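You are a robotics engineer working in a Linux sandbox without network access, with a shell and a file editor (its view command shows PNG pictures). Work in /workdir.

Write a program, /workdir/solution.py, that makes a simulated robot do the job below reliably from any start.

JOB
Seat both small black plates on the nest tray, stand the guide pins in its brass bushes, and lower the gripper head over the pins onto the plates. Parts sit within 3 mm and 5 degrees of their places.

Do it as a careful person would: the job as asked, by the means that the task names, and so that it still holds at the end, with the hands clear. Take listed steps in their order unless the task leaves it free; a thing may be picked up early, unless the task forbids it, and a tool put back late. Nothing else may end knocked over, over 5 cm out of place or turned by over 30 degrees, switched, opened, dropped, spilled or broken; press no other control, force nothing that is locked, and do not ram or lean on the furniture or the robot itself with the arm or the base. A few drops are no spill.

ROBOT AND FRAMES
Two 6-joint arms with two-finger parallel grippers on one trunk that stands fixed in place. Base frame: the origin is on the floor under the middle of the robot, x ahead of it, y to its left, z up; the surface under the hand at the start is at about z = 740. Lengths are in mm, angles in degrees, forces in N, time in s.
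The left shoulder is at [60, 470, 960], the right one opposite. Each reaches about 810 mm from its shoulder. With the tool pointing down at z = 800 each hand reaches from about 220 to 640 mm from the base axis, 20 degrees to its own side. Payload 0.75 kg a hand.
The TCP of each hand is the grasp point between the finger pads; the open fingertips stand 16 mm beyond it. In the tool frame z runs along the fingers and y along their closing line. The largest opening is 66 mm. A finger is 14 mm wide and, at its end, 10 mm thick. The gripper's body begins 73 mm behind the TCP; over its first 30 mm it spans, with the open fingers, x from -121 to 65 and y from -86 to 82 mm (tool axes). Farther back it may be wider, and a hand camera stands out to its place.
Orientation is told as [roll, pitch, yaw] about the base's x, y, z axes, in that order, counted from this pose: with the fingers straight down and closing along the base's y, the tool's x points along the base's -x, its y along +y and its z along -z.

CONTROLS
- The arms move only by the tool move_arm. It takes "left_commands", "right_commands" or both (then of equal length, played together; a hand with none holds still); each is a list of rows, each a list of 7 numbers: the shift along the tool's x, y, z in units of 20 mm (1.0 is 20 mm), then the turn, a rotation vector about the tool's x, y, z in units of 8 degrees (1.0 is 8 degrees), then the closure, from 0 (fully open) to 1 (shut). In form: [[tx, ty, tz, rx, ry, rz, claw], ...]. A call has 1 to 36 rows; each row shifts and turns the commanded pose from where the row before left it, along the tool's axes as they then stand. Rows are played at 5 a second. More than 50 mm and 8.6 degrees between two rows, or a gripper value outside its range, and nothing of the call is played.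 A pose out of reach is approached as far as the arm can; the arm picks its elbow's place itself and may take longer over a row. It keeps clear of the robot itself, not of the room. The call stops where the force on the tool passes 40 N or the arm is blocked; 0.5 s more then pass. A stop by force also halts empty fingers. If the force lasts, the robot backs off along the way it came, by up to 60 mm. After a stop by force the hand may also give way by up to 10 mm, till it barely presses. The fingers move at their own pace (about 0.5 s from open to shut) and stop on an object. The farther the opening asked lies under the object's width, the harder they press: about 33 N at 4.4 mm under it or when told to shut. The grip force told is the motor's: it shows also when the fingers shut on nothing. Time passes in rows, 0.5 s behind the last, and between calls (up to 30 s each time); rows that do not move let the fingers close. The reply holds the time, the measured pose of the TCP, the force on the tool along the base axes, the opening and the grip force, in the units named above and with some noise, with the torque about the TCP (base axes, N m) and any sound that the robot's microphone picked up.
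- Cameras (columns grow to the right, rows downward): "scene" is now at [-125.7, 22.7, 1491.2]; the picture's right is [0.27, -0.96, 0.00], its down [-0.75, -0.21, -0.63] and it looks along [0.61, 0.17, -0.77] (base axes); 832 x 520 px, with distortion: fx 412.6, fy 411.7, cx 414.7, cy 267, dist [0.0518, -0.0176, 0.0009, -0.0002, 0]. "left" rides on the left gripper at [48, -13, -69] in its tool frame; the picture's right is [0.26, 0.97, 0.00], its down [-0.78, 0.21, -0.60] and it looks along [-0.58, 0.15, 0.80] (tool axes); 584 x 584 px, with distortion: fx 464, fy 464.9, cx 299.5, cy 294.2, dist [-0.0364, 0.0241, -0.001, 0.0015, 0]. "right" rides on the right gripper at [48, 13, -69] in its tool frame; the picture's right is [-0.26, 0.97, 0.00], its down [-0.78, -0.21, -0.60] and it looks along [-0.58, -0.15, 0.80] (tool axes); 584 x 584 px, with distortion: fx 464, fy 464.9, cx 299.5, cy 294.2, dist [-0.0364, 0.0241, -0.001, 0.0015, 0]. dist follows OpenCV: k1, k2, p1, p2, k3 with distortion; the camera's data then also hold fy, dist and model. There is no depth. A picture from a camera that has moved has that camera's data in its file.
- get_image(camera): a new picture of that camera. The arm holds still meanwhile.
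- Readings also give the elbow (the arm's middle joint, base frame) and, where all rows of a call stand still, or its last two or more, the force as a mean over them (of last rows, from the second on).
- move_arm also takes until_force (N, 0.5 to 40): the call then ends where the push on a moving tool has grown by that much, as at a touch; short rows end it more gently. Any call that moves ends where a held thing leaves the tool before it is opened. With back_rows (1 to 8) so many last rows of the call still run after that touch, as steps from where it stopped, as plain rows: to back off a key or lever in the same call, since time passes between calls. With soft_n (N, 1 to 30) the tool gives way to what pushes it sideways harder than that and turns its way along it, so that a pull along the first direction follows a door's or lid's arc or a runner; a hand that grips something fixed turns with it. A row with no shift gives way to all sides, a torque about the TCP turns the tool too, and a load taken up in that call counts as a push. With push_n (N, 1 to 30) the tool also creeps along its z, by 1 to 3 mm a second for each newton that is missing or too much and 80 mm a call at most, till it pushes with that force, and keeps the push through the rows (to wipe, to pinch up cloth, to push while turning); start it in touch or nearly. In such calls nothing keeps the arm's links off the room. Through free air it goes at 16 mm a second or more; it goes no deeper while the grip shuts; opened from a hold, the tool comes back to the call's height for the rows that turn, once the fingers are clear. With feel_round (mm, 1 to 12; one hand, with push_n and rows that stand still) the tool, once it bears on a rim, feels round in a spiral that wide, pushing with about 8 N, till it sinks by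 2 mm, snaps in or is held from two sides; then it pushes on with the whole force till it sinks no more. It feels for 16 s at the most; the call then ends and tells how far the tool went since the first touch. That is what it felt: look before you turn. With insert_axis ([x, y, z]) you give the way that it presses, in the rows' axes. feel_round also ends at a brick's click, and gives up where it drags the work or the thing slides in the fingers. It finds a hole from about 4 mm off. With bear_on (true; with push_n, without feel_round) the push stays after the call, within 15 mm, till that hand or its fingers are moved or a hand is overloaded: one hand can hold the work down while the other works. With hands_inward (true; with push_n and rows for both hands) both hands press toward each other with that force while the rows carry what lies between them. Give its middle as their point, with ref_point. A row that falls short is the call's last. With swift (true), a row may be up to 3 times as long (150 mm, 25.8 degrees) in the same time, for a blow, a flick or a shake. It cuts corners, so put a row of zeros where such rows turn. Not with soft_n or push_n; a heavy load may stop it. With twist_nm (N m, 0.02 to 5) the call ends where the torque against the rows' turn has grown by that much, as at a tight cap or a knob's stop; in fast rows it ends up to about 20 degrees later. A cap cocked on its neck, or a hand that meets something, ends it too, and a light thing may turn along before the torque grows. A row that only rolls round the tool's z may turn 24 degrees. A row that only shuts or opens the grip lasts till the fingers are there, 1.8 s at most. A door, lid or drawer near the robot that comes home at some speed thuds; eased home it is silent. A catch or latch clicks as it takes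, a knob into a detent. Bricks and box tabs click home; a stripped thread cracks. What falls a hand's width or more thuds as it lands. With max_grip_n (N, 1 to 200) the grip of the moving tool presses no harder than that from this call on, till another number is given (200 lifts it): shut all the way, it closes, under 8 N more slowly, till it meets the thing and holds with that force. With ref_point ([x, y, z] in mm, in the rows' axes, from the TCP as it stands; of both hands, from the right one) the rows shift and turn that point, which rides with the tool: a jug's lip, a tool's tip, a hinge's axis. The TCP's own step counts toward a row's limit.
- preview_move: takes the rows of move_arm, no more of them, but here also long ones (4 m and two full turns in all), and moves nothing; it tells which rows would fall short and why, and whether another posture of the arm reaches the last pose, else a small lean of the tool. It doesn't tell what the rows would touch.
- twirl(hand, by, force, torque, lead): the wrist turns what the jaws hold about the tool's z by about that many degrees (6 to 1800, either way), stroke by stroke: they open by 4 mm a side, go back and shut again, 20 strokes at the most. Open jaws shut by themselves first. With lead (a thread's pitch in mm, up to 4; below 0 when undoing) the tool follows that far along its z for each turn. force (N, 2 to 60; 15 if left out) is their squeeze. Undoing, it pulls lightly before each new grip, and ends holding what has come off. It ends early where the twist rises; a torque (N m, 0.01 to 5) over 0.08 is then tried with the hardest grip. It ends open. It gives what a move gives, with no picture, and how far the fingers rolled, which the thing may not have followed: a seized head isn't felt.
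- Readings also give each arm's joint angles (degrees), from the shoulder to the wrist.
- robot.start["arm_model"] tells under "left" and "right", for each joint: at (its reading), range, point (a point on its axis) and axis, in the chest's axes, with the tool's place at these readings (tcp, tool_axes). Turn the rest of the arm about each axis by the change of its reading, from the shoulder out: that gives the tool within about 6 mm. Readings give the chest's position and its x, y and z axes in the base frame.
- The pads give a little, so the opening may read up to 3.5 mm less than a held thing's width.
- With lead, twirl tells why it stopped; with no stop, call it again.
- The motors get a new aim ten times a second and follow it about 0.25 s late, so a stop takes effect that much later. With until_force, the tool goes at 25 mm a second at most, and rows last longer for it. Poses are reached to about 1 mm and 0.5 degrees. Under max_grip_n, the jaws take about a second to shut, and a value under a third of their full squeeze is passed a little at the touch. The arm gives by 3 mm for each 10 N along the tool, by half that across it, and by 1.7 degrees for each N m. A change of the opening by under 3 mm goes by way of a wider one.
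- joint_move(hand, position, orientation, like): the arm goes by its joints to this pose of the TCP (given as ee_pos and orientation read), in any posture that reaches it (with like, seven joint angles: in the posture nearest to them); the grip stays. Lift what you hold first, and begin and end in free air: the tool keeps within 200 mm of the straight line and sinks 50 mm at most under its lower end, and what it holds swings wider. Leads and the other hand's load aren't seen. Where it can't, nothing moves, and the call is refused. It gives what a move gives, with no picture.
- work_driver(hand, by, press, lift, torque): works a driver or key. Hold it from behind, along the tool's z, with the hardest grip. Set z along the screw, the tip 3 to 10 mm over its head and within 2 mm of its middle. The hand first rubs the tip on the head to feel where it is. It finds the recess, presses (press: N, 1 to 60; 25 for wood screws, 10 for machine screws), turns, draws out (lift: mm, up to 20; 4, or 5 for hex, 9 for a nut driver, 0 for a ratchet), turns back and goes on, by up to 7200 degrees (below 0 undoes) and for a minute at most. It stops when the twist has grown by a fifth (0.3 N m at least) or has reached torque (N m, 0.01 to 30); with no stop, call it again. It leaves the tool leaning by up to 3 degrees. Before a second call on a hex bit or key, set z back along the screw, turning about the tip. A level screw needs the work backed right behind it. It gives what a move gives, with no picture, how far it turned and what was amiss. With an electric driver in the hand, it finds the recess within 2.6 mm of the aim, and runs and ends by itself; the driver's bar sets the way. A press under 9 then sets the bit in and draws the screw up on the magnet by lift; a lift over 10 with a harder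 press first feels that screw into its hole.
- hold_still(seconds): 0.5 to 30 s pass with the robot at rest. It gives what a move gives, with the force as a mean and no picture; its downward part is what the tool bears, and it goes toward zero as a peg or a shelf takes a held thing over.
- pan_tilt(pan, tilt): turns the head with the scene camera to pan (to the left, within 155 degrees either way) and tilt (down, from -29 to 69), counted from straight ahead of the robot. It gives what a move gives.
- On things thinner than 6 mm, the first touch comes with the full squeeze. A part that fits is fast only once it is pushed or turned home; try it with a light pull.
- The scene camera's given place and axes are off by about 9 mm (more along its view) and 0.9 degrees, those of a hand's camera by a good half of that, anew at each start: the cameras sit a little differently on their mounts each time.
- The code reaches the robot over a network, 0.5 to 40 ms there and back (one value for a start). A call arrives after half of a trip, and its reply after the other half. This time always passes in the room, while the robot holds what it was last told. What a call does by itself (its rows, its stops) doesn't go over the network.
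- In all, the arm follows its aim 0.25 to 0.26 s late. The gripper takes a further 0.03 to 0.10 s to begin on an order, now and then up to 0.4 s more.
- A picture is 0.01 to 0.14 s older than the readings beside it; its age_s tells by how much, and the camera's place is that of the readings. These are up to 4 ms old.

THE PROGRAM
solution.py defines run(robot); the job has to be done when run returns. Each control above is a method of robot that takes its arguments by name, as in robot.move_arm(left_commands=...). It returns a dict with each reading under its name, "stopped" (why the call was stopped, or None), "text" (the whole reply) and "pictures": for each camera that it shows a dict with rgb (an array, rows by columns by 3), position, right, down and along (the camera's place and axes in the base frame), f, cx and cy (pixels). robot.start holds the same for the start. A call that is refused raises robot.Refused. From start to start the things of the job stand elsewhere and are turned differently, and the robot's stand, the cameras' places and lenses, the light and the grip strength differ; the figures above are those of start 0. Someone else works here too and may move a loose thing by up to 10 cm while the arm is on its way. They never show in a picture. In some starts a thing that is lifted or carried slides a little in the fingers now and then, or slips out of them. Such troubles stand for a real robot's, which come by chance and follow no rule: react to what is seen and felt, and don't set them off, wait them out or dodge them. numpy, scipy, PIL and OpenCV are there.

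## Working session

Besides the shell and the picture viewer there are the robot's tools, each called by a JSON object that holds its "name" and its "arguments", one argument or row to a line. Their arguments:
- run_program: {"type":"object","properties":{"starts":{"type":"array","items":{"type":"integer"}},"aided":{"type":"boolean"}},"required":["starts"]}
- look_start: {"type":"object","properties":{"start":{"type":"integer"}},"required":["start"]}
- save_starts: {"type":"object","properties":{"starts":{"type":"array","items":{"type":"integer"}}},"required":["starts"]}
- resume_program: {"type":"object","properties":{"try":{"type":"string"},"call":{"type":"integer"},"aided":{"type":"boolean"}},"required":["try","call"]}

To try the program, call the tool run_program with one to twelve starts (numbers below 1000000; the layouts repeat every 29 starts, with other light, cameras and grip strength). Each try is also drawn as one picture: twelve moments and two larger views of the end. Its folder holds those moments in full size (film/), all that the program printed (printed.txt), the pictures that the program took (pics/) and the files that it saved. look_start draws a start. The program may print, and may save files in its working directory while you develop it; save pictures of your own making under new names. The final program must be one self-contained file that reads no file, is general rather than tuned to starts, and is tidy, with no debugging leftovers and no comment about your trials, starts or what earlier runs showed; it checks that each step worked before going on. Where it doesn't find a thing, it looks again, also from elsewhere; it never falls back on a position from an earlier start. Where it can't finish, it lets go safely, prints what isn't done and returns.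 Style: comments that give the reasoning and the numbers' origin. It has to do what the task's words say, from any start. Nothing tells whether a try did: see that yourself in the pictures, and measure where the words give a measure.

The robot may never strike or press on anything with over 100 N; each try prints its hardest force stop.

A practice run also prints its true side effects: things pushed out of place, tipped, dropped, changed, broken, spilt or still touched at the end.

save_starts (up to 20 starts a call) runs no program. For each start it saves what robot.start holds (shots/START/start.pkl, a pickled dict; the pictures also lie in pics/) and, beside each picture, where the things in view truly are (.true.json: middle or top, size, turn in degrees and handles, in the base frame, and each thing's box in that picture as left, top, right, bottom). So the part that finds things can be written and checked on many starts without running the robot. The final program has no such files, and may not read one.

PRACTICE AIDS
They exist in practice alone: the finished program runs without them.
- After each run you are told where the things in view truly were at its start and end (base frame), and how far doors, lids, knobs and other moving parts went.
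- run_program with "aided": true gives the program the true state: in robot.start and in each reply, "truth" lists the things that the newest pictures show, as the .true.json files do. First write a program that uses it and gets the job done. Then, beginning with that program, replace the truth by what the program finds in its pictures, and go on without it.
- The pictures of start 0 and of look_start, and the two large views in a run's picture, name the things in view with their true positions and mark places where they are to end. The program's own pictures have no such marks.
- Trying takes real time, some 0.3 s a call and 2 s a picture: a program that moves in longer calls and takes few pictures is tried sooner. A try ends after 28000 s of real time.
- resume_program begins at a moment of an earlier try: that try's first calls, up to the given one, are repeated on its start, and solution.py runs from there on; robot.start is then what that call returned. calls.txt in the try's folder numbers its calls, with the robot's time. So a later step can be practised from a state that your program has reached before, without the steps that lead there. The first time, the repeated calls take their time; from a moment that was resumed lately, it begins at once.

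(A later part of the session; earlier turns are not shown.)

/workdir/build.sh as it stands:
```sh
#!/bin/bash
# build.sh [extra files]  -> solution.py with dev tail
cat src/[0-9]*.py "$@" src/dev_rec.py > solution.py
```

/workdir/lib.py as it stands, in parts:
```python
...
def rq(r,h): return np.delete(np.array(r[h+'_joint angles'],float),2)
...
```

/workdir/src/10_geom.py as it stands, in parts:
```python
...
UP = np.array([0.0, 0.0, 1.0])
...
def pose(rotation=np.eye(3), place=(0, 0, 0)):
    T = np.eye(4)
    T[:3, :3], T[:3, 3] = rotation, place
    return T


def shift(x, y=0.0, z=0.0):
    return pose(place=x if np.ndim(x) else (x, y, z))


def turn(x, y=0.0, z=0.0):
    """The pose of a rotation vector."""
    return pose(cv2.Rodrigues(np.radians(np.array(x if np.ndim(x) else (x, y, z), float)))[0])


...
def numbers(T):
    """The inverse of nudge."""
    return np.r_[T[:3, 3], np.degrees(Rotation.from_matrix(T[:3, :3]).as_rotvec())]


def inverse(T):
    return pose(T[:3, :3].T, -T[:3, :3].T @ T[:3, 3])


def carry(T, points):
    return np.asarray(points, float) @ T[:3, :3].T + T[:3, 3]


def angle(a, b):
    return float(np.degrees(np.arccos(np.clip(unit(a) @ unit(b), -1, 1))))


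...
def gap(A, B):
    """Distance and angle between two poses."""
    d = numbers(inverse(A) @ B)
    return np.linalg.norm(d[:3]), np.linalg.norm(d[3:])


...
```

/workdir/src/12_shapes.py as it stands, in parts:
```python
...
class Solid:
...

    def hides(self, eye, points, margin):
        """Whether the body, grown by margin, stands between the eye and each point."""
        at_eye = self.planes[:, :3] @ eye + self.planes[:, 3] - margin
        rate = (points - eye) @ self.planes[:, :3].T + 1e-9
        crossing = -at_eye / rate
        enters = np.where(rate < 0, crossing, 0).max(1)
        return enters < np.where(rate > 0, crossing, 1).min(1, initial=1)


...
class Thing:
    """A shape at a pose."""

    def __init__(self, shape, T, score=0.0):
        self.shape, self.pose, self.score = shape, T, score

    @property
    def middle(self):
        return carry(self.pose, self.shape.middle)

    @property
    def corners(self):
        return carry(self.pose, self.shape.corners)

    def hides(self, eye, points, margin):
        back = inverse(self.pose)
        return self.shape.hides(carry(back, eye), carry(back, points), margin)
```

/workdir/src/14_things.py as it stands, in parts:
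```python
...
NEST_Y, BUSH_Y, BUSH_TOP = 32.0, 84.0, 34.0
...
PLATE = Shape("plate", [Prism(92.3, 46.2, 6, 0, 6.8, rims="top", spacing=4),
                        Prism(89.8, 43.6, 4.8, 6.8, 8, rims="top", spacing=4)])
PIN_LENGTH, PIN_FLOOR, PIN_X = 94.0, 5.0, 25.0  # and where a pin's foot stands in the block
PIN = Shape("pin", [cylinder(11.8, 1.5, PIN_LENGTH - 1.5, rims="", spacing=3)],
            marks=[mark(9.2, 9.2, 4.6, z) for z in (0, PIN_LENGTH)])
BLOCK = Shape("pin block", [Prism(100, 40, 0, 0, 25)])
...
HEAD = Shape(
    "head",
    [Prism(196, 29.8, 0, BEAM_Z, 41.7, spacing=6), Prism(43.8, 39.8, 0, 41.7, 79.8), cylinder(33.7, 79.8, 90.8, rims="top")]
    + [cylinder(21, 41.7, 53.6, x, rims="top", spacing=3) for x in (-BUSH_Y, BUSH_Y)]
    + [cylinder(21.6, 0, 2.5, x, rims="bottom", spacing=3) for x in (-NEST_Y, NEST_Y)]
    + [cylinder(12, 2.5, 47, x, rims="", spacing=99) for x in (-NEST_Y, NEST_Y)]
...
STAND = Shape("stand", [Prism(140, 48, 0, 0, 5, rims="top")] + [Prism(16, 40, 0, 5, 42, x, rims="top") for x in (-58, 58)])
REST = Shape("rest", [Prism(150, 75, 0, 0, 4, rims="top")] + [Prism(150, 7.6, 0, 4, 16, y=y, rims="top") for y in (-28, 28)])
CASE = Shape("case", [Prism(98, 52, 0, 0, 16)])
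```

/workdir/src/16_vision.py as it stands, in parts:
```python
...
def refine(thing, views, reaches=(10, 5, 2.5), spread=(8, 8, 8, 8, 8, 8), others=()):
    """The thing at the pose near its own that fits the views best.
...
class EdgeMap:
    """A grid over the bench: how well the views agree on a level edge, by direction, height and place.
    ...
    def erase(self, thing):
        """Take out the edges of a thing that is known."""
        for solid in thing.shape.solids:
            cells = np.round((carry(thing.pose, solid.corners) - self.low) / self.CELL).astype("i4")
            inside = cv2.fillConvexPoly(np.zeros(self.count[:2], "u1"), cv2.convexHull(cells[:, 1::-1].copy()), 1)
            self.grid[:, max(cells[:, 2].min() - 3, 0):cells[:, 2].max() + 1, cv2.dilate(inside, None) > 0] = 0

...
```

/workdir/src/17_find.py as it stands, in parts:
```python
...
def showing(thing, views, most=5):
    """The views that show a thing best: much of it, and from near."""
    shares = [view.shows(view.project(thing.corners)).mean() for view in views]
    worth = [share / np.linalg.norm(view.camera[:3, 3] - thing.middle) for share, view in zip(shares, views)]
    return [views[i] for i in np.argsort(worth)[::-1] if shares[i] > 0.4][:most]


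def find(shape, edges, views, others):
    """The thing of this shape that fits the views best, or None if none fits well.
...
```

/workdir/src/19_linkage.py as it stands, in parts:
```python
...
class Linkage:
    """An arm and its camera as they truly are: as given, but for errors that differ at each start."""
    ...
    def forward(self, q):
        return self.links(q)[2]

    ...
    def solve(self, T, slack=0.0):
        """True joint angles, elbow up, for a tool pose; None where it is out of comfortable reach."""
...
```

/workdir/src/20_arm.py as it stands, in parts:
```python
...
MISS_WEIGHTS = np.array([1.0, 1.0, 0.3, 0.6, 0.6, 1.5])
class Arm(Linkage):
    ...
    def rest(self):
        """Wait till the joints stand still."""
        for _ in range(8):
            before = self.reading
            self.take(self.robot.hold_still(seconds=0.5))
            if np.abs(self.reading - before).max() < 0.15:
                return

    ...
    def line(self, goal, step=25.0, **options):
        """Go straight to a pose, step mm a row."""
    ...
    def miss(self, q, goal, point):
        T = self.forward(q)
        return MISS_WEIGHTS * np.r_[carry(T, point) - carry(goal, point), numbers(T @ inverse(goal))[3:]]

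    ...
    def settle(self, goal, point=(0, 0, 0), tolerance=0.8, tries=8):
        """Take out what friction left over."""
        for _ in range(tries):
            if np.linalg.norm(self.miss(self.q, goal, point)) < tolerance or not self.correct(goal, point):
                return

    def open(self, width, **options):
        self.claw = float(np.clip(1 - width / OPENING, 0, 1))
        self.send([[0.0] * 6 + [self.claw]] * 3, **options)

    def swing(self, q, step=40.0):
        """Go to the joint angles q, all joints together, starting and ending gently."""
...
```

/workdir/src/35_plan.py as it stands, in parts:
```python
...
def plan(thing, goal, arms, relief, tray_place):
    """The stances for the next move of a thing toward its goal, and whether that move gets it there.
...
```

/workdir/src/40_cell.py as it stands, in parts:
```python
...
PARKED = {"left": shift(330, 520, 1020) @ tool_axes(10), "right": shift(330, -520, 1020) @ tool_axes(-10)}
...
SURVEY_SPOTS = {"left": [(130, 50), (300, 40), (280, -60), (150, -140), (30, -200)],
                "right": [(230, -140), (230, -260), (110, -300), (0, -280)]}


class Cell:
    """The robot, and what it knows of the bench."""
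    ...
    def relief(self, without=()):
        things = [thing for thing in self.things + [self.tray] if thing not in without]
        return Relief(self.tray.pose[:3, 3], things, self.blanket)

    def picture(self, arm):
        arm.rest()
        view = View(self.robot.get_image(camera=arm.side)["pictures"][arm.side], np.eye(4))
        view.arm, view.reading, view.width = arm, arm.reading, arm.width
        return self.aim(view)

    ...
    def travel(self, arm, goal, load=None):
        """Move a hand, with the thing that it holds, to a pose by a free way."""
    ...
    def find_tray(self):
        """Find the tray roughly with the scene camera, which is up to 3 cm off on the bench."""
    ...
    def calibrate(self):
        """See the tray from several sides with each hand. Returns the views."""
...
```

```bash
cd /workdir; cat >> src/40_cell.py <<'EOF'

    def of(self, shape):
        return [thing for thing in self.things if thing.shape is shape]

    def others(self, thing):
        return [other for other in self.things + [self.tray] if other is not thing]

    def survey(self, views):
        """Bring the list of things up to date: check the known ones in these views, and seek the rest."""
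        for thing in list(self.things):
            if showing(thing, views):
                found = refine(thing, showing(thing, views), (8, 4, 2), (3, 3, 2, 2, 2, 3), self.others(thing))
                note('  check', thing.shape.name, found.score, found.support, numbers(inverse(thing.pose) @ found.pose))  # DEV
                if found.score > 0.55:
                    thing.pose = found.pose
                elif found.support > 40:
                    self.things.remove(thing)
        edges = None
        for shape, count in COUNTS.items():
            if shape is PIN:
                self.find_standing_pins(views)
            while len(self.of(shape)) < count:
                if edges is None:
                    edges = EdgeMap(views, *(self.tray.pose[:3, 3] + WORK_AREA))
                    for thing in self.others(None):
                        edges.erase(thing)
                found = find(shape, edges, views, self.others(None))
                if found is None:
                    break
                note('  found', shape.name, found.score, found.middle, numbers(found.pose)[3:])  # DEV
                self.things.append(found)
                edges.erase(found)

    def find_standing_pins(self, views):
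        holes = [block.pose @ shift(x, 0, PIN_FLOOR) for block in self.of(BLOCK) for x in (-PIN_X, PIN_X)]
        for hole in holes + [self.tray.pose @ place for place in PLACES[PIN]]:
            pin = Thing(PIN, hole)
            if len(self.of(PIN)) < 2 and showing(pin, views) and all(gap(hole, known.pose)[0] > 10 for known in self.of(PIN)):
                pin = refine(pin, showing(pin, views), (4, 2), (1, 1, 1, 1, 1, 0.01), self.others(None))
                note('  pin?', pin.score, pin.support, pin.middle)  # DEV
                if pin.score > 0.45:
                    self.things.append(pin)
EOF
python - <<'EOF'
import re
p='/workdir/src/40_cell.py'; s=open(p).read()
s=s.replace('''                "right": [(230, -140), (230, -260), (110, -300), (0, -280)]}
''','''                "right": [(230, -140), (230, -260), (110, -300), (0, -280)]}
WORK_AREA = np.array([(-90, -460, -4), (440, 220, 96)])
COUNTS = {HEAD: 1, PLATE: 2, CASE: 2, BLOCK: 1, REST: 1, STAND: 1, PIN: 2}
''')
open(p,'w').write(s)
p='/workdir/src/14_things.py'; s=open(p).read()
s+='''# Where the parts belong in the tray's frame, in the order of the job.
PLACES = {PLATE: [shift(0, y, 28) for y in (NEST_Y, -NEST_Y)], PIN: [shift(0, y, 5) for y in (BUSH_Y, -BUSH_Y)],
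          HEAD: [shift(0, 0, 36) @ turn(0, 0, 90)]}
'''
open(p,'w').write(s)
p='/workdir/src/12_shapes.py'; s=open(p).read()
s=s.replace('''    def hides(self, eye, points, margin):
        back = inverse(self.pose)''','''    @property
    def cloud(self):
        return carry(self.pose, self.shape.cloud)

    def hides(self, eye, points, margin):
        back = inverse(self.pose)''')
open(p,'w').write(s)
EOF
cat > src/dev_rec.py <<'EOF'


# ---- DEV ONLY
import pickle as _pickle, time as _time, traceback as _tb
np.set_printoptions(suppress=True,precision=1,linewidth=170)
_R=[None]; _EV=[]
def note(*a):
    print('[%d]'%(len(_R[0].log)-1 if _R[0] else 0),*[('%.2f'%x if isinstance(x,(float,np.floating)) else x) for x in a])
def keep(tag,view,things):
    "remember a view with the things fitted in it"
    _EV.append((tag,len(_R[0].log)-1,view.rgb,view.focal,view.centre,view.clear,view.camera,[(t.shape.name,t.pose) for t in things]))
def truth(name,near):
    for n,k,r in _R[0].log[::-1]:
        if 'truth' in r and (n=='get_image'):
            c=[t for t in r['truth'] if name in t['name'] and t['name']!='pin block' and 'centre' in t]
            if not c: return None
            t=min(c,key=lambda t:np.linalg.norm(np.array(t['centre'])-near)); return t['centre'],t['yaw'],t['tilt']
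class Rec:
    def __init__(s,robot): s.r=robot; s.start=robot.start; s.Refused=robot.Refused; s.log=[('start',{},robot.start)]
    def __getattr__(s,n):
        def f(**k):
            r=getattr(s.r,n)(**k); s.log.append((n,k,r))
            if r.get('stopped'): note('STOPPED',r['stopped'])
            return r
        return f
_run=run
def run(robot):
    r=_R[0]=Rec(robot)
    try: _run(r)
    except Exception: print('CRASH',_tb.format_exc()[-900:])
    _pickle.dump(r.log,open('rec.pkl','wb')); _pickle.dump(_EV,open('ev.pkl','wb'))
    print('calls',len(r.log),'pics',sum(l[0]=='get_image' for l in r.log),'cpu',round(_time.process_time()))
EOF
cat > exp_first.py <<'EOF'

def pick(cell,thing,st):
    arm,grip,shape=st.arm,st.grip,thing.shape
    arm.open(st.opening)
    cell.travel(arm,st.pose@grip.pose@shift(0,0,-APPROACH))
    view=cell.picture(arm)
    seen=refine(Thing(shape,st.pose),[view],(16,8,4,2),(3,3,1.5,1.5,1.5,3 if shape is not PIN else .01),cell.others(thing))
    keep('hover',view,[seen]); note('hover',shape.name,seen.score,seen.support,seen.middle,seen.doubt,'moved',seen.middle-thing.middle,truth(shape.name,seen.middle))
    tool=seen.pose@grip.pose
    near=tool@shift(0,0,-{PLATE:14,PIN:38,HEAD:38}[shape])
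    arm.line(near); arm.settle(near,tolerance=1.2,tries=4); note('near',arm.miss(arm.q,near,(0,0,0))/MISS_WEIGHTS)
    arm.line(tool,step=10); note('down',arm.miss(arm.q,tool,(0,0,0))/MISS_WEIGHTS,arm.force)
    arm.settle(tool,tolerance=1.0,tries=3); note('settled',arm.miss(arm.q,tool,(0,0,0))/MISS_WEIGHTS,arm.force)
    arm.open(0); note('shut',arm.width,arm.miss(arm.q,tool,(0,0,0))/MISS_WEIGHTS,arm.force)
    load=Thing(shape,inverse(arm.tool)@seen.pose)
    cell.things.remove(thing)
    arm.line(shift(LIFT*UP)@arm.tool,step=10); note('lifted',arm.width,arm.force)
    return in_hand(cell,arm,load)[0]
def in_hand(cell,arm,load):
    view=cell.picture(arm); t=Thing(load.shape,arm.tool@load.pose)
    seen=refine(t,[view],(24,12,6,3),(3,3,3,3,3,3 if load.shape is not PIN else .01))
    new=Thing(load.shape,inverse(arm.tool)@seen.pose); keep('held',view,[seen])
    note('held',seen.score,seen.support,numbers(new.pose@inverse(load.pose)),seen.doubt,seen.middle,truth(load.shape.name,seen.middle))
    return new,view
def put(cell,load,st):
    arm,shape=st.arm,load.shape
    entry={PLATE:8,PIN:33,HEAD:34}[shape]
    cell.travel(arm,shift((entry+12)*UP)@st.pose@inverse(load.pose),load)
    load,view=in_hand(cell,arm,load); held=Thing(shape,arm.tool@load.pose)
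    tray=refine(cell.tray,[view],(12,6,3,2),(2,2,2,.5,.5,.5),cell.things+[held]); keep('tray',view,[tray,held])
    note('tray',tray.score,tray.support,numbers(inverse(cell.tray.pose)@tray.pose),tray.doubt)
    goal=tray.pose@inverse(cell.tray.pose)@st.pose; tool=goal@inverse(load.pose); point=load.pose[:3,3]
    m=lambda:arm.miss(arm.q,tool,point)/MISS_WEIGHTS
    near=shift(entry*UP)@tool
    arm.line(near); arm.settle(near,point); note('near',m(),arm.force)
    arm.line(shift(-4*UP)@tool,step=4); note('down',m(),arm.force)
    in_hand(cell,arm,load)
    arm.line(shift(-5*UP)@arm.tool,step=4); note('pressed',m(),arm.force)
    in_hand(cell,arm,load)
    arm.open(st.opening); note('open',m(),arm.force)
    arm.line(arm.tool@shift(0,0,-APPROACH),step=10)
    view=cell.picture(arm); seen=refine(Thing(shape,goal),[view],(16,8,4,2),(2,2,3,1.5,1.5,3 if shape is not PIN else .01),cell.things); keep('after',view,[seen])
    note('after',seen.score,seen.support,numbers(inverse(goal)@seen.pose),seen.middle,truth(shape.name,seen.middle))
    cell.things.append(Thing(shape,st.pose))
def run(robot):
    cell=Cell(robot)
    for s,a in cell.arms.items(): a.swing(a.solve(PARKED[s]))
    cell.find_tray(); views=cell.calibrate(); cell.survey(views); cell.blanket=0
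    note('tray',numbers(cell.tray.pose),truth('nest',cell.tray.middle))
    for shape,places in PLACES.items():
        for thing,place in zip(cell.of(shape),places):
            cost,a,b,done=plan(thing,cell.tray.pose@place,cell.arms.values(),cell.relief([thing]),cell.tray.pose[:3,3])
            note('PLAN',shape.name,a.arm.side,cost,done,'lean',angle((a.pose@a.grip.pose)[:3,2],-UP),a.opening,b.opening)
            put(cell,pick(cell,thing,a),b)
    for s,a in cell.arms.items(): cell.travel(a,PARKED[s])
EOF
./build.sh exp_first.py; python -c "import solution"
```

```text
(no output)
```

{"name": "run_program", "arguments": {
  "starts": [4],
  "aided": true
}}

```text
start 4: the program ran to its end; ended at 393 s after 222 calls; force stops 0; side effects: teach head is still touched; picture: runs/016_start4/film.png
truly, at the start (base frame, mm): small black plate middle [453.0, 194.0, 744.0], turned 52.0 degrees; guide pin middle [313.0, -84.0, 792.0], turned -80.0 degrees; small black plate middle [568.0, 7.0, 744.0], turned -106.0 degrees; guide pin middle [363.0, -75.0, 792.0], turned -80.0 degrees; gripper head middle [628.0, 160.0, 785.0], turned 85.0 degrees; pin block middle [338.0, -80.0, 752.0], turned -80.0 degrees; case middle [320.0, -205.0, 748.0], turned -87.0 degrees; case middle [440.0, -205.0, 748.0], turned -92.0 degrees; ribbed rest middle [455.0, 15.0, 748.0], turned -90.0 degrees; nest tray middle [315.0, 140.0, 757.0], turned -90.0 degrees; brown mailer left inner wall middle [353.0, -339.0, 741.0], turned to -0.0 degrees (shut 90.0, open 0.0); blue plug middle [324.0, 351.0, 746.0], turned -90.0 degrees; red plug middle [392.0, 351.0, 746.0], turned -90.0 degrees; brown mailer left wall top middle [353.0, -370.0, 741.0], turned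 to -0.0 degrees (shut 90.0, open 0.0); yellow plug middle [256.0, 351.0, 746.0], turned -90.0 degrees; brown mailer left outer wall middle [353.0, -402.0, 741.0], turned to -0.0 degrees (shut 90.0, open 0.0)
truly, at the end (base frame, mm): small black plate middle [315.0, 108.0, 772.0], turned 90.0 degrees; guide pin middle [315.0, 224.0, 801.0], turned -159.0 degrees; small black plate middle [315.0, 172.0, 772.0], turned 90.0 degrees; guide pin middle [315.0, 56.0, 801.0], turned -53.0 degrees; gripper head middle [581.0, 161.0, 806.0], turned 66.0 degrees; parking stand middle [554.0, 145.0, 761.0], turned -90.0 degrees; ribbed rest middle [455.0, 15.0, 748.0], turned -90.0 degrees; brown mailer middle [353.0, -515.0, 741.0], turned -90.0 degrees; brown mailer front wall middle [279.0, -515.0, 741.0], turned to 0.0 degrees (shut 90.0, open 0.0); nest tray middle [315.0, 140.0, 757.0], turned -90.0 degrees; red plug middle [392.0, 351.0, 746.0], turned -90.0 degrees; piping chart middle [739.0, 405.0, 860.0], turned -90.0 degrees; brown mailer right front ear middle [280.0, -615.0, 741.0], turned to -0.0 degrees (shut 90.0, open 0.0); brown mailer back wall middle [428.0, -515.0, 741.0], turned to -0.0 degrees (shut 90.0, open 0.0); brown mailer right outer wall middle [353.0, -628.0, 741.0], turned to -0.0 degrees (shut 90.0, open 0.0); brown mailer left front ear middle [280.0, -415.0, 741.0], turned to -0.0 degrees (shut 90.0, open 0.0)
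truly, parts that move: brown mailer left inner wall turns from 90 (shut) to 0 (open) degrees: -0 at the start, -0 to -0 on the way, -0 at the end; brown mailer left wall top turns from 90 (shut) to 0 (open) degrees: -0 at the start, -0 to -0 on the way, -0 at the end; brown mailer left outer wall turns from 90 (shut) to 0 (open) degrees: -0 at the start, -0 to -0 on the way, -0 at the end; brown mailer front wall turns from 90 (shut) to 0 (open) degrees: 0 at the start, 0 to 0 on the way, 0 at the end; brown mailer back wall turns from 90 (shut) to 0 (open) degrees: -0 at the start, -0 to -0 on the way, -0 at the end; brown mailer left front ear turns from 90 (shut) to 0 (open) degrees: -0 at the start, -0 to -0 on the way, -0 at the end; brown mailer right back ear turns from 90 (shut) to 0 (open) degrees: 0 at the start, 0 to 0 on the way, 0 at the end; brown mailer left back ear turns from 90 (shut) to 0 (open) degrees: 0 at the start, 0 to 0 on the way, 0 at the end
0.8  0.3 -0.1  0.2 -0.  -0. ] [0.5 0.  1.6]
[183] shut 10.90 [-0.3  0.3 -0.3  0.1 -0.4  0.2] [-0.1 -1.3  3.5]
[184] lifted 10.80 [ 1.2  1.  -4.4]
[186] held 0.77 38 [ 1.4  1.  -1.2  0.3 -0.3 -0.1] [0.6 0.1 1.3 0.2 1.4 0. ] [365.7 -69.6 836.6] ([364.0, -73.0, 835.0], -78.0, 0)
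[189] held 0.83 37 [-0.7 -0.3  0.4 -0.2  0.6  0. ] [0.5 0.2 0.9 0.5 1.3 0. ] [317.1  56.9 836.6] ([315.0, 54.0, 835.0], -57.0, 1)
[189] tray 0.67 56 [ 0.5  0.5  0.3  0.1 -0.  -0.1] [0.5 0.1 0.9 0.3 0.3 0.2]
[193] near [-0.5  0.  33.  -0.   0.   0. ] [-0.3  0.9 -4. ]
[194] down [ 3.5  3.4 10.7  0.6 -0.8  0.2] [-2.  -4.3 18.1]
[196] held 0.70 41 [ 1.3 -0.2  0.3  0.2  2.1 -0. ] [0.5 0.2 0.6 0.3 0.8 0. ] [319.   61.  802.4] ([317.0, 57.0, 801.0], -53.0, 3)
[197] pressed [ 4.1  3.8  9.8  0.7 -0.9  0.3] [-4.5 -9.  20.1]
[199] held 0.63 41 [ 1.7 -0.1 -0.2  0.5  2.  -0.1] [0.5 0.2 0.9 0.6 1.5 0. ] [318.8  61.3 801.9] ([317.0, 57.0, 801.0], -53.0, 3)
[200] open [ 1.4  0.7 -8.  -0.1 -0.3 -0. ] [ 1.1 -0.2  2.3]
[203] after 0.61 72 [ 0.   0.2  0.5  0.  -0.1  0. ] [317.3  59.6 792.6] ([315.0, 56.0, 801.0], -53.0, 0)
[203] PLAN head left 1.56 True lean 29.96 60 60
[210] hover head 0.81 199 [628.5 165.3 784.1] [0.1 0.  0.1 0.1 0.1 0.1] moved [-1.2  0.2 -0.4] ([628.0, 160.0, 785.0], 85.0, 0)
[213] near [-0.8  0.  -1.7 -0.   0.3  0. ]
[214] down [-1.2 -1.4 -0.6 -0.   0.3 -0.2] [-6.3  4.   1.1]
[216] settled [-0.1 -0.5 -0.6  0.1 -0.3 -0.1] [ 8.8 -5.2 -1.5]
[217] shut 43.90 [ 0.2  1.  -1.   0.1 -0.3  0.1] [ 6.2 -4.5  0. ]
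[218] lifted 43.90 [ 0.7 -0.6 -7.4]
[220] held 0.74 128 [-0.7  0.9  0.2 -0.2 -0.1 -0.3] [0.1 0.  0.1 0.1 0.1 0.1] [626.7 167.8 819.6] ([625.0, 163.0, 820.0], 85.0, 1)
[222] STOPPED stopped in row 7 (left hand): the arm was blocked; the commanded pose is now the measured one
CRASH Traceback (most recent call last):
  File "solution.py", line 1297, in run
    try: _run(r)
         ~~~~^^^
  File "solution.py", line 1267, in run
    put(cell,pick(cell,thing,a),b)
    ~~~^^^^^^^^^^^^^^^^^^^^^^^^^^^
  File "solution.py", line 1241, in put
    cell.travel(arm,shift((entry+12)*UP)@st.pose@inverse(load.pose),load)
    ~~~~~~~~~~~^^^^^^^^^^^^^^^^^^^^^^^^^^^^^^^^^^^^^^^^^^^^^^^^^^^^^^^^^^
  File "solution.py", line 1052, in travel
    raise GiveUp("the %s arm was stopped on its way: %s" % (arm.side, arm.reply["stopped"]))
<run_path>.GiveUp: the left arm was stopped on its way: stopped in row 7 (left hand): the arm was blocked; the commanded pose is now the measured one

calls 223 pics 48 cpu 70
```

```bash
cd /workdir; cat runs/016_start4/printed.txt | head -90
```

```text
[74]   found head 0.90 [629.6 165.1 784.5] [ 0.1 -0.  84.9]
[74]   found plate 0.87 [570.7  10.8 742.7] [ -0.   -0.8 164.3]
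[74]   found plate 0.90 [454.2 198.1 742.1] [  0.4   0.2 142.1]
[74]   found case 0.90 [ 323.4 -202.8  746.5] [ -0.1   0.  -86.8]
[74]   found case 0.95 [ 443.8 -202.3  746.7] [ 0.2  0.1 88.5]
[74]   found pin block 0.83 [341.  -76.6 751.7] [ 0.1  0.1 10.7]
[74]   found rest 0.95 [457.4  18.6 746.1] [  0.    0.  -89.7]
[74]   found stand 0.91 [556.8 149.3 759. ] [ -0.1   0.1 -89.7]
[74]   pin? 0.77 255 [316.3 -81.3 791.3]
[74]   pin? 0.76 300 [365.7 -72.4 791.3]
[74] tray [316.7 143.1 740.    0.   -0.    0.3] None
[74] PLAN plate left 3.30 True lean 32.94 62 62
[80] hover plate 0.96 111 [570.8  11.9 743.4] [0.1 0.1 0.4 1.2 0.6 0.1] moved [0.1 1.1 0.7] ([568.0, 7.0, 744.0], -106.0, 0)
[82] near [-0.2  0.7 -1.   0.2  0.1  0.2]
[83] down [-0.5 -0.7  0.3  0.   0.3 -0.1] [-7.1  6.4  3.4]
[83] settled [-0.5 -0.7  0.3  0.   0.3 -0.1] [-7.1  6.4  3.4]
[84] shut 45.40 [ 1.1 -0.1  0.3  0.  -0.  -0.1] [-4.2  6.   2.2]
[85] lifted 45.40 [ 3.2 -3.  -3.2]
[87] held 0.91 93 [ 0.9 -0.2  0.5 -0.2  0.1 -0.1] [0.1 0.  0.2 0.8 0.3 0.1] [572.8  12.7 787.3] ([570.0, 8.0, 788.0], -106.0, 0)
[92] held 0.92 93 [-0.1 -0.  -0.  -0.1 -0.  -0. ] [0.1 0.  0.2 0.8 0.3 0.1] [317.8 173.7 794.5] ([316.0, 171.0, 795.0], 90.0, 1)
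[92] tray 0.84 83 [-0.2 -0.5  0.4 -0.1  0.1 -0.1] [0.1 0.1 0.2 0.2 0.2 0.1]
[101] near [-0.1 -0.1  8.4  0.2  0.2 -0.1] [-3.   3.4  0.7]
[102] down [-0.3  0.4 -0.5  0.1  0.2  0. ] [-0.1  1.8 11.5]
[104] held 0.95 94 [ 0.   0.  -0.   0.  -0.1 -0. ] [0.1 0.  0.2 0.8 0.3 0.1] [316.2 175.  771.8] ([315.0, 172.0, 772.0], 90.0, 0)
[105] pressed [ 0.8  0.2 -0.7 -0.3  0.5  0.4] [-7.4  8.7 22. ]
[107] held 0.95 93 [ 0.6 -0.  -0.5 -0.4 -0.5 -0. ] [0.1 0.  0.2 0.8 0.3 0.1] [316.9 174.8 771.6] ([315.0, 172.0, 772.0], 90.0, 0)
[108] open [ 0.1  0.3 -1.1 -0.4  0.7  0.2] [-0.6  1.1  0.7]
[111] after 0.95 106 [ 0.4 -0.  -0.1  0.   0.1  0.2] [316.9 174.6 772.3] ([315.0, 172.0, 772.0], 90.0, 0)
[111] PLAN plate left 1.75 True lean 0.32 62 58
[115] hover plate 0.93 133 [454.1 198.2 743.1] [0.1 0.  0.2 0.4 0.4 0.1] moved [-0.1  0.   0.9] ([453.0, 194.0, 744.0], 52.0, 0)
[118] near [-0.8  0.5  0.6  0.1  0.3  0.1]
[119] down [-1.9  0.9  0.2  0.3  0.4 -0.3] [ 0.4 -1.4  1.6]
[121] settled [-0.4  0.6 -1.5  0.2 -0.   0.2] [-2.6  2.1  3. ]
[122] shut 45.60 [-0.8  0.1 -2.3  0.3 -0.1  0. ] [-3.4  2.8  3.4]
[123] lifted 45.60 [-0.6 -0.3 -3.9]
[125] held 0.92 109 [-0.7 -0.3 -0.5 -0.1 -0.3  0.1] [0.  0.  0.1 0.2 0.3 0.1] [457.3 196.6 786.8] ([456.0, 193.0, 787.0], 52.0, 0)
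[129] held 0.94 109 [-0.   0.  -0.1  0.   0.   0. ] [0.  0.  0.1 0.3 0.1 0.1] [316.2 110.9 794.3] ([314.0, 108.0, 794.0], 90.0, 1)
[129] tray 0.62 53 [-0.5  0.1  0.8  0.   0.2  0.2] [0.2 0.2 0.7 0.3 0.4 0.2]
[130] near [ 0.3  0.4  8.8  0.1 -0.1 -0.3] [-3.   4.   0.6]
[131] down [ 0.7 -0.2 -0.9 -0.1 -0.2  0.1] [-0.8  1.3 11. ]
[133] held 0.89 109 [-0.1 -0.  -0.  -0.1  0.3 -0. ] [0.  0.  0.1 0.3 0.1 0.1] [317.1 111.2 771.5] ([315.0, 108.0, 772.0], 90.0, 0)
[134] pressed [ 1.2 -0.3 -1.3 -0.2 -0.4  0. ] [-4.   5.3 19.8]
[136] held 0.88 108 [-0.  -0.1 -0.2 -0.5  0.4 -0. ] [0.  0.  0.1 0.3 0.1 0.1] [317.5 111.1 772.1] ([315.0, 108.0, 772.0], 90.0, 0)
[137] open [ 0.8 -0.2 -1.  -0.3 -0.4 -0.1] [ 0.   0.  -1.2]
[140] after 0.91 125 [ 0.6 -0.2 -0.8  0.   0.2 -0.1] [317.2 110.9 771.9] ([315.0, 108.0, 772.0], 90.0, 0)
[140] PLAN pin left 0.73 True lean 12.13 28 28
[145] hover pin 0.69 60 [316.9 -80.7 791.5] [0.2 0.3 1.2 0.5 0.3 0. ] moved [0.7 0.5 0.2] ([313.0, -84.0, 792.0], -80.0, 0)
[146] near [ 0.3  0.7 -1.6  0.1  0.   0.2]
[147] down [-1.4 -1.9  0.5  0.1 -0.  -0.4] [-2.8  6.4  0.6]
[150] settled [ 1.3  0.4  0.3  0.3  0.3 -0.2] [-3.9  6.6 -0.3]
[151] shut 11.30 [ 0.5 -1.4  0.2 -0.1  0.3 -0.1] [-1.6  3.4  1.3]
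[152] lifted 11.20 [ 0.1 -0.8 -3.4]
[154] held 0.57 23 [1.1 0.6 0.2 0.7 0.1 0.2] [0.9 1.5 3.  2.2 1.3 0. ] [319.2 -80.2 833.6] ([316.0, -84.0, 834.0], -76.0, 1)
[158] held 0.79 23 [ 0.4 -0.1  0.2 -0.1 -0.4 -0. ] [0.5 0.4 2.9 0.5 0.8 0. ] [317.1 226.5 837.5] ([315.0, 223.0, 838.0], -160.0, 2)
[158] tray 0.84 56 [-0.4 -0.3  0.5  0.1  0.1 -0. ] [0.3 0.1 0.8 0.4 0.3 0.2]
[164] near [ 0.4  0.5 32.  -0.  -0.3 -0.1] [ 2.7 -2.4 -3.4]
[165] down [ 3.1  0.2  5.9 -0.5 -0.5  0.2] [-0.5  3.3 19.3]
[167] held 0.76 28 [ 1.1 -1.   0.3 -0.8  1.9 -0.1] [0.4 0.3 2.8 0.5 0.8 0. ] [316.2 226.6 798. ] ([315.0, 224.0, 801.0], -160.0, 1)
[168] pressed [ 3.9 -0.7  1.8 -0.6 -0.6  0.1] [-0.4  2.2 21.3]
[170] held 0.65 26 [ 1.4 -0.5  0.2 -0.8  1.7 -0.2] [0.4 0.3 2.8 0.5 0.8 0. ] [316.6 226.9 794.3] ([315.0, 223.0, 801.0], -159.0, 1)
[171] open [ 3.1 -0.2  1.9 -0.5 -0.4  0.1] [-1.5  1.9  0. ]
[174] after 0.83 72 [-0.9 -1.4  1.5 -1.6  1.3 -0. ] [316.2 226.6 794.1] ([315.0, 224.0, 801.0], -159.0, 0)
[174] PLAN pin right 0.23 True lean 11.79 28 28
[180] hover pin 0.60 60 [366.3 -71.5 791.7] [0.8 0.1 0.8 0.1 0.9 0. ] moved [0.6 0.9 0.4] ([363.0, -75.0, 792.0], -80.0, 0)
[181] near [ 0.5  0.1 -3.1 -0.3  0.5 -0.2]
[182] down [-0.8  0.3 -0.1  0.2 -0.  -0. ] [0.5 0.  1.6]
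[182] settled [-0.8  0.3 -0.1  0.2 -0.  -0. ] [0.5 0.  1.6]
[183] shut 10.90 [-0.3  0.3 -0.3  0.1 -0.4  0.2] [-0.1 -1.3  3.5]
[184] lifted 10.80 [ 1.2  1.  -4.4]
[186] held 0.77 38 [ 1.4  1.  -1.2  0.3 -0.3 -0.1] [0.6 0.1 1.3 0.2 1.4 0. ] [365.7 -69.6 836.6] ([364.0, -73.0, 835.0], -78.0, 0)
[189] held 0.83 37 [-0.7 -0.3  0.4 -0.2  0.6  0. ] [0.5 0.2 0.9 0.5 1.3 0. ] [317.1  56.9 836.6] ([315.0, 54.0, 835.0], -57.0, 1)
[189] tray 0.67 56 [ 0.5  0.5  0.3  0.1 -0.  -0.1] [0.5 0.1 0.9 0.3 0.3 0.2]
[193] near [-0.5  0.  33.  -0.   0.   0. ] [-0.3  0.9 -4. ]
[194] down [ 3.5  3.4 10.7  0.6 -0.8  0.2] [-2.  -4.3 18.1]
[196] held 0.70 41 [ 1.3 -0.2  0.3  0.2  2.1 -0. ] [0.5 0.2 0.6 0.3 0.8 0. ] [319.   61.  802.4] ([317.0, 57.0, 801.0], -53.0, 3)
[197] pressed [ 4.1  3.8  9.8  0.7 -0.9  0.3] [-4.5 -9.  20.1]
[199] held 0.63 41 [ 1.7 -0.1 -0.2  0.5  2.  -0.1] [0.5 0.2 0.9 0.6 1.5 0. ] [318.8  61.3 801.9] ([317.0, 57.0, 801.0], -53.0, 3)
[200] open [ 1.4  0.7 -8.  -0.1 -0.3 -0. ] [ 1.1 -0.2  2.3]
[203] after 0.61 72 [ 0.   0.2  0.5  0.  -0.1  0. ] [317.3  59.6 792.6] ([315.0, 56.0, 801.0], -53.0, 0)
[203] PLAN head left 1.56 True lean 29.96 60 60
[210] hover head 0.81 199 [628.5 165.3 784.1] [0.1 0.  0.1 0.1 0.1 0.1] moved [-1.2  0.2 -0.4] ([628.0, 160.0, 785.0], 85.0, 0)
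[213] near [-0.8  0.  -1.7 -0.   0.3  0. ]
[214] down [-1.2 -1.4 -0.6 -0.   0.3 -0.2] [-6.3  4.   1.1]
[216] settled [-0.1 -0.5 -0.6  0.1 -0.3 -0.1] [ 8.8 -5.2 -1.5]
[217] shut 43.90 [ 0.2  1.  -1.   0.1 -0.3  0.1] [ 6.2 -4.5  0. ]
[218] lifted 43.90 [ 0.7 -0.6 -7.4]
[220] held 0.74 128 [-0.7  0.9  0.2 -0.2 -0.1 -0.3] [0.1 0.  0.1 0.1 0.1 0.1] [626.7 167.8 819.6] ([625.0, 163.0, 820.0], 85.0, 1)
[222] STOPPED stopped in row 7 (left hand): the arm was blocked; the commanded pose is now the measured one
CRASH Traceback (most recent call last):
  File "solution.py", line 1297, in run
```

View /workdir/runs/016_start4/film.png

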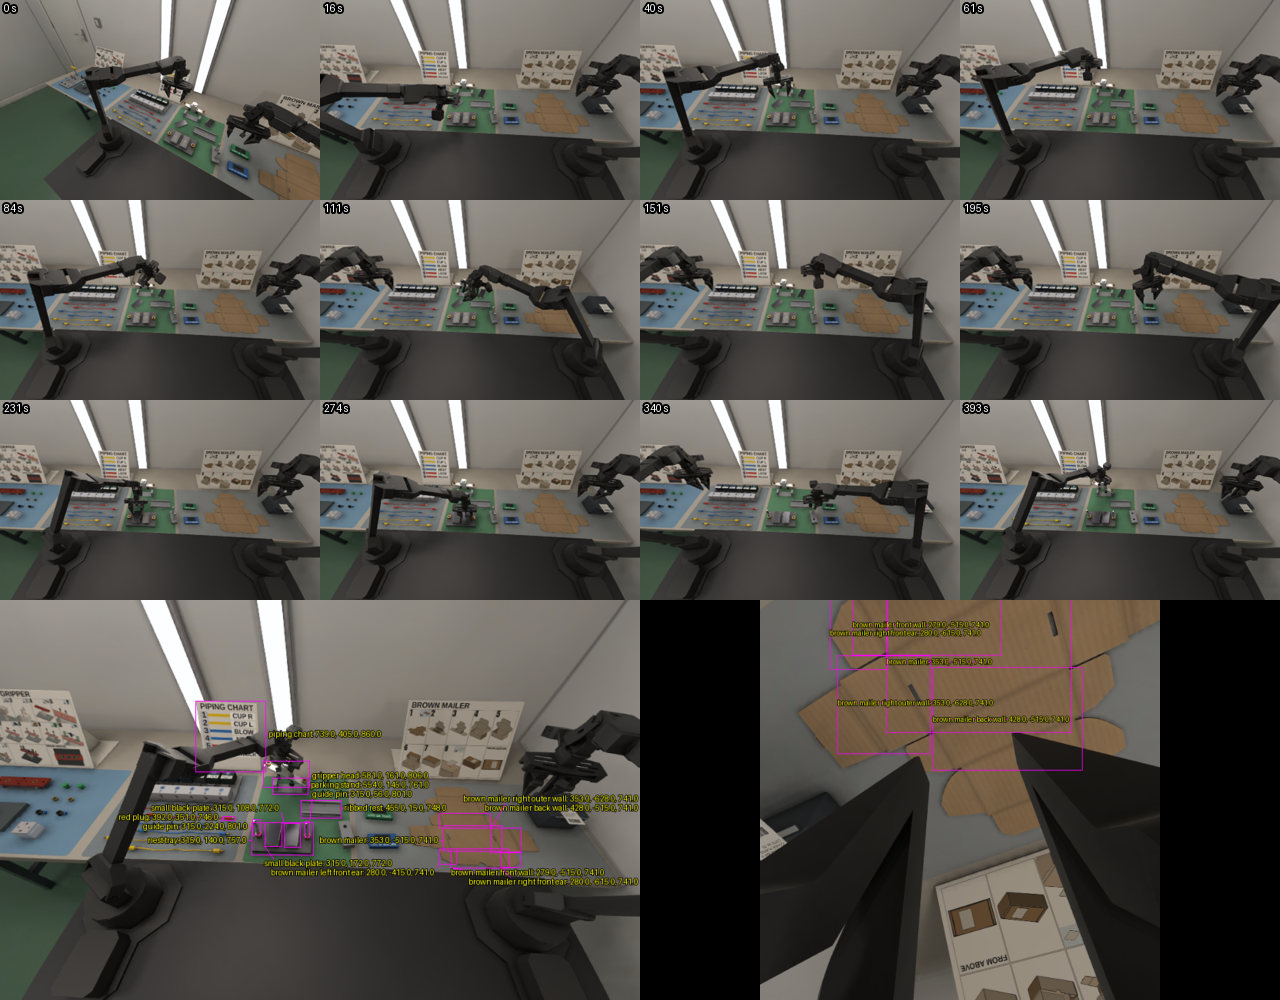

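```bash
cd /workdir; cat > t33.py <<'EOF'
from lib import *
L=load(sys.argv[1])
for i in range(int(sys.argv[2]),min(int(sys.argv[3])+1,len(L))):
    n,k,r=L[i]
    if n=='get_image': print(i,n,k); continue
    s='left' if 'left_commands' in k or (n!='move_arm' and len(sys.argv)<5) else 'right'
    rows=np.array(k.get(s+'_commands',[[0]*7]))
    print(i,n,s[0],len(rows),(rows[:,:6].sum(0)*[20,20,20,8,8,8]).round(1),'c%.2f'%rows[-1,6],{a:b for a,b in k.items() if 'commands' not in a},'->',r[s+'_ee_pos'],rq(r,s),r[s+'_force'],r[s+'_gripper_width'],r['stopped'] or '')
EOF
python t33.py 16 216 222; python - <<'EOF'
import sys; sys.path.insert(0,'/workdir')
from lib import *
L=load(16)
for i in(221,222): print(np.array(L[i][1]['left_commands'])*[20,20,20,8,8,8,1])
print(L[222][2]['text'])
EOF
ls runs/016_start4 runs/016_start4/film
```

```text
216 move_arm l 2 [ -8.2  -0.  -13.    0.4  -1.1  -0.2] c0.09 {} -> [628.0, 162.9, 812.9] [ 32.3  53.2  57.2 -18.3  44.6  37.4] [8.8, -5.2, -1.5] 59.6 
217 move_arm l 3 [0. 0. 0. 0. 0. 0.] c1.00 {} -> [628.1, 164.6, 814.0] [ 32.2  53.1  57.5 -18.5  44.4  37.7] [6.2, -4.5, 0.0] 43.9 
218 move_arm l 6 [-26.   -2.3 -41.6   0.5  -0.4   0. ] c1.00 {} -> [625.1, 166.2, 847.4] [ 32.2  50.4  55.5 -16.7  50.1  35.3] [0.7, -0.6, -7.4] 43.9 
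219 hold_still l 1 [0 0 0 0 0 0] c0.00 {'seconds': 0.5} -> [625.1, 165.2, 848.1] [ 32.2  50.3  55.5 -16.7  50.1  35.3] [0.1, -0.4, -6.8] 43.9 
220 get_image {'camera': 'left'}
221 move_arm l 4 [-20.3  -2.4 -27.5   1.2  -2.7  -0.7] c1.00 {} -> [627.3, 163.6, 859.2] [ 32.2  49.3  55.5 -16.4  49.9  34.9] [16.6, -10.6, -8.4] 43.9 
222 move_arm l 30 [ -24.2 -219.   -56.9   38.3   -1.1  174.9] c1.00 {} -> [583.1, 159.3, 832.8] [ 33.6  48.7  59.2 -10.8  55.5  12.5] [-5.8, 3.5, -2.3] 43.8 stopped in row 7 (left hand): the arm was blocked; the commanded pose is now the measured one
[[-10.14  -1.21 -13.72   0.6   -1.33  -0.33   1.  ]
 [-10.15  -1.21 -13.74   0.61  -1.33  -0.33   1.  ]
 [  0.     0.     0.     0.     0.     0.     1.  ]
 [  0.     0.     0.     0.     0.     0.     1.  ]]
[[ 11.01  -2.06   0.62  -0.11   1.77   3.41   1.  ]
 [  8.99  -3.13  -4.11   0.35   2.01   6.07   1.  ]
 [  8.84  -4.12  -4.03   0.59   1.97   6.1    1.  ]
 [  8.58  -5.11  -3.94   0.82   1.91   6.14   1.  ]
 [  8.19  -6.09  -3.84   1.04   1.81   6.17   1.  ]
 [  7.69  -7.04  -3.72   1.24   1.69   6.2    1.  ]
 [  7.06  -7.95  -3.6    1.44   1.55   6.23   1.  ]
 [  6.32  -8.8   -3.47   1.61   1.38   6.27   1.  ]
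 [  5.48  -9.57  -3.33   1.77   1.19   6.3    1.  ]
 [  4.53 -10.25  -3.18   1.9    0.99   6.33   1.  ]
 [  3.49 -10.83  -3.02   2.01   0.77   6.36   1.  ]
 [  2.38 -11.29  -2.85   2.09   0.54   6.39   1.  ]
 [  1.2  -11.63  -2.68   2.14   0.31   6.43   1.  ]
 [ -0.02 -11.83  -2.49   2.17   0.06   6.46   1.  ]
 [ -1.28 -11.89  -2.3    2.17  -0.18   6.49   1.  ]
 [ -2.55 -11.81  -2.11   2.14  -0.42   6.52   1.  ]
 [ -3.81 -11.57  -1.91   2.09  -0.66   6.55   1.  ]
 [ -5.05 -11.19  -1.7    2.01  -0.89   6.58   1.  ]
 [ -6.26 -10.67  -1.49   1.9   -1.11   6.61   1.  ]
 [ -7.4  -10.    -1.28   1.77  -1.32   6.64   1.  ]
 [ -8.46  -9.2   -1.06   1.61  -1.51   6.67   1.  ]
 [ -9.43  -8.28  -0.84   1.44  -1.68   6.7    1.  ]
 [-10.29  -7.25  -0.62   1.25  -1.83   6.73   1.  ]
 [-11.02  -6.12  -0.4    1.04  -1.96   6.75   1.  ]
 [-11.63  -4.91  -0.17   0.82  -2.06   6.78   1.  ]
 [-12.08  -3.63   0.05   0.59  -2.14   6.81   1.  ]
 [-12.39  -2.31   0.28   0.35  -2.19   6.84   1.  ]
 [ -6.27  -0.47   0.29   0.08  -1.11   3.43   1.  ]
 [  0.     0.     0.     0.     0.     0.     1.  ]
 [  0.     0.     0.     0.     0.     0.     1.  ]]
time_s: 392.6
left_ee_pos: [583.1, 159.3, 832.8]
left_orientation: [6.8, -18.1, -26.9]
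left_force: [-5.8, 3.5, -2.3]
left_ft_torque: [-0.14, 0.21, 0.01]
left_gripper_width: 43.8
left_gripper_force: 26.0
left_joint angles: [33.6, 48.7, 0.0, 59.2, -10.8, 55.5, 12.5]
left_elbow: [280.1, 324.8, 1115.1]
right_ee_pos: [317.6, -525.0, 1019.6]
right_orientation: [-1.4, 0.6, -13.0]
right_force: [-0.1, -0.1, -0.1]
right_ft_torque: [-0.01, 0.1, 0.0]
right_gripper_width: 28.1
right_gripper_force: 0.0
right_joint angles: [-10.9, -16.9, 0.0, 115.6, -1.4, 82.0, 2.2]
right_elbow: [29.1, -463.8, 1265.9]
left joints allow a turn about the tool's z of: [180.0, -160.0]
chest position: [0.3, 0.6, 960.1]
chest axes: [[1.0, 0.0, 0.0], [0.0, 1.0, 0.0], [0.0, 0.0, 1.0]]
head pan, tilt: [3.0, 50.0]
stops so far: 1
stopped in row 7 (left hand): the arm was blocked; the commanded pose is now the measured one
runs/016_start4:
calls.txt
ev.pkl
film
film.png
pics
printed.txt
rec.pkl
solution.py

runs/016_start4/film:
00_0s.png
01_16s.png
02_40s.png
03_61s.png
04_84s.png
05_111s.png
06_151s.png
07_195s.png
08_231s.png
09_274s.png
10_340s.png
11_393s.png
```

```bash
cd /workdir; cat > exp_lift.py <<'EOF'

def run(robot):
    r=robot.hold_still(seconds=.5); print(robot.start.keys())
    a=Linkage('left')
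    def st(tag,r):
        print(tag,r['left_ee_pos'],np.delete(r['left_joint angles'],2),r['left_force'],r['left_ft_torque'],r['stopped'])
    st('0',r)
    def mv(d):
        global R
        q=np.delete(robot.log[-1][2]['left_joint angles'],2); T=a.forward(q); v=T[:3,:3].T@np.array(d,float)/20
        r=robot.move_arm(left_commands=[[*v,0,0,0,1]]+[[0,0,0,0,0,0,1]]*3); st(str(d),r)
    for i in range(8): mv((0,0,10))
    for i in range(3): st('h',robot.hold_still(seconds=2))
    for i in range(6): mv((0,0,-10))
    for i in range(6): mv((0,0,10))
EOF
./build.sh exp_lift.py; tail -5 runs/016_start4/calls.txt
```

```text
218 388.0 s move_arm
219 389.0 s hold_still
220 389.0 s get_image
221 390.9 s move_arm
222 392.6 s move_arm
```

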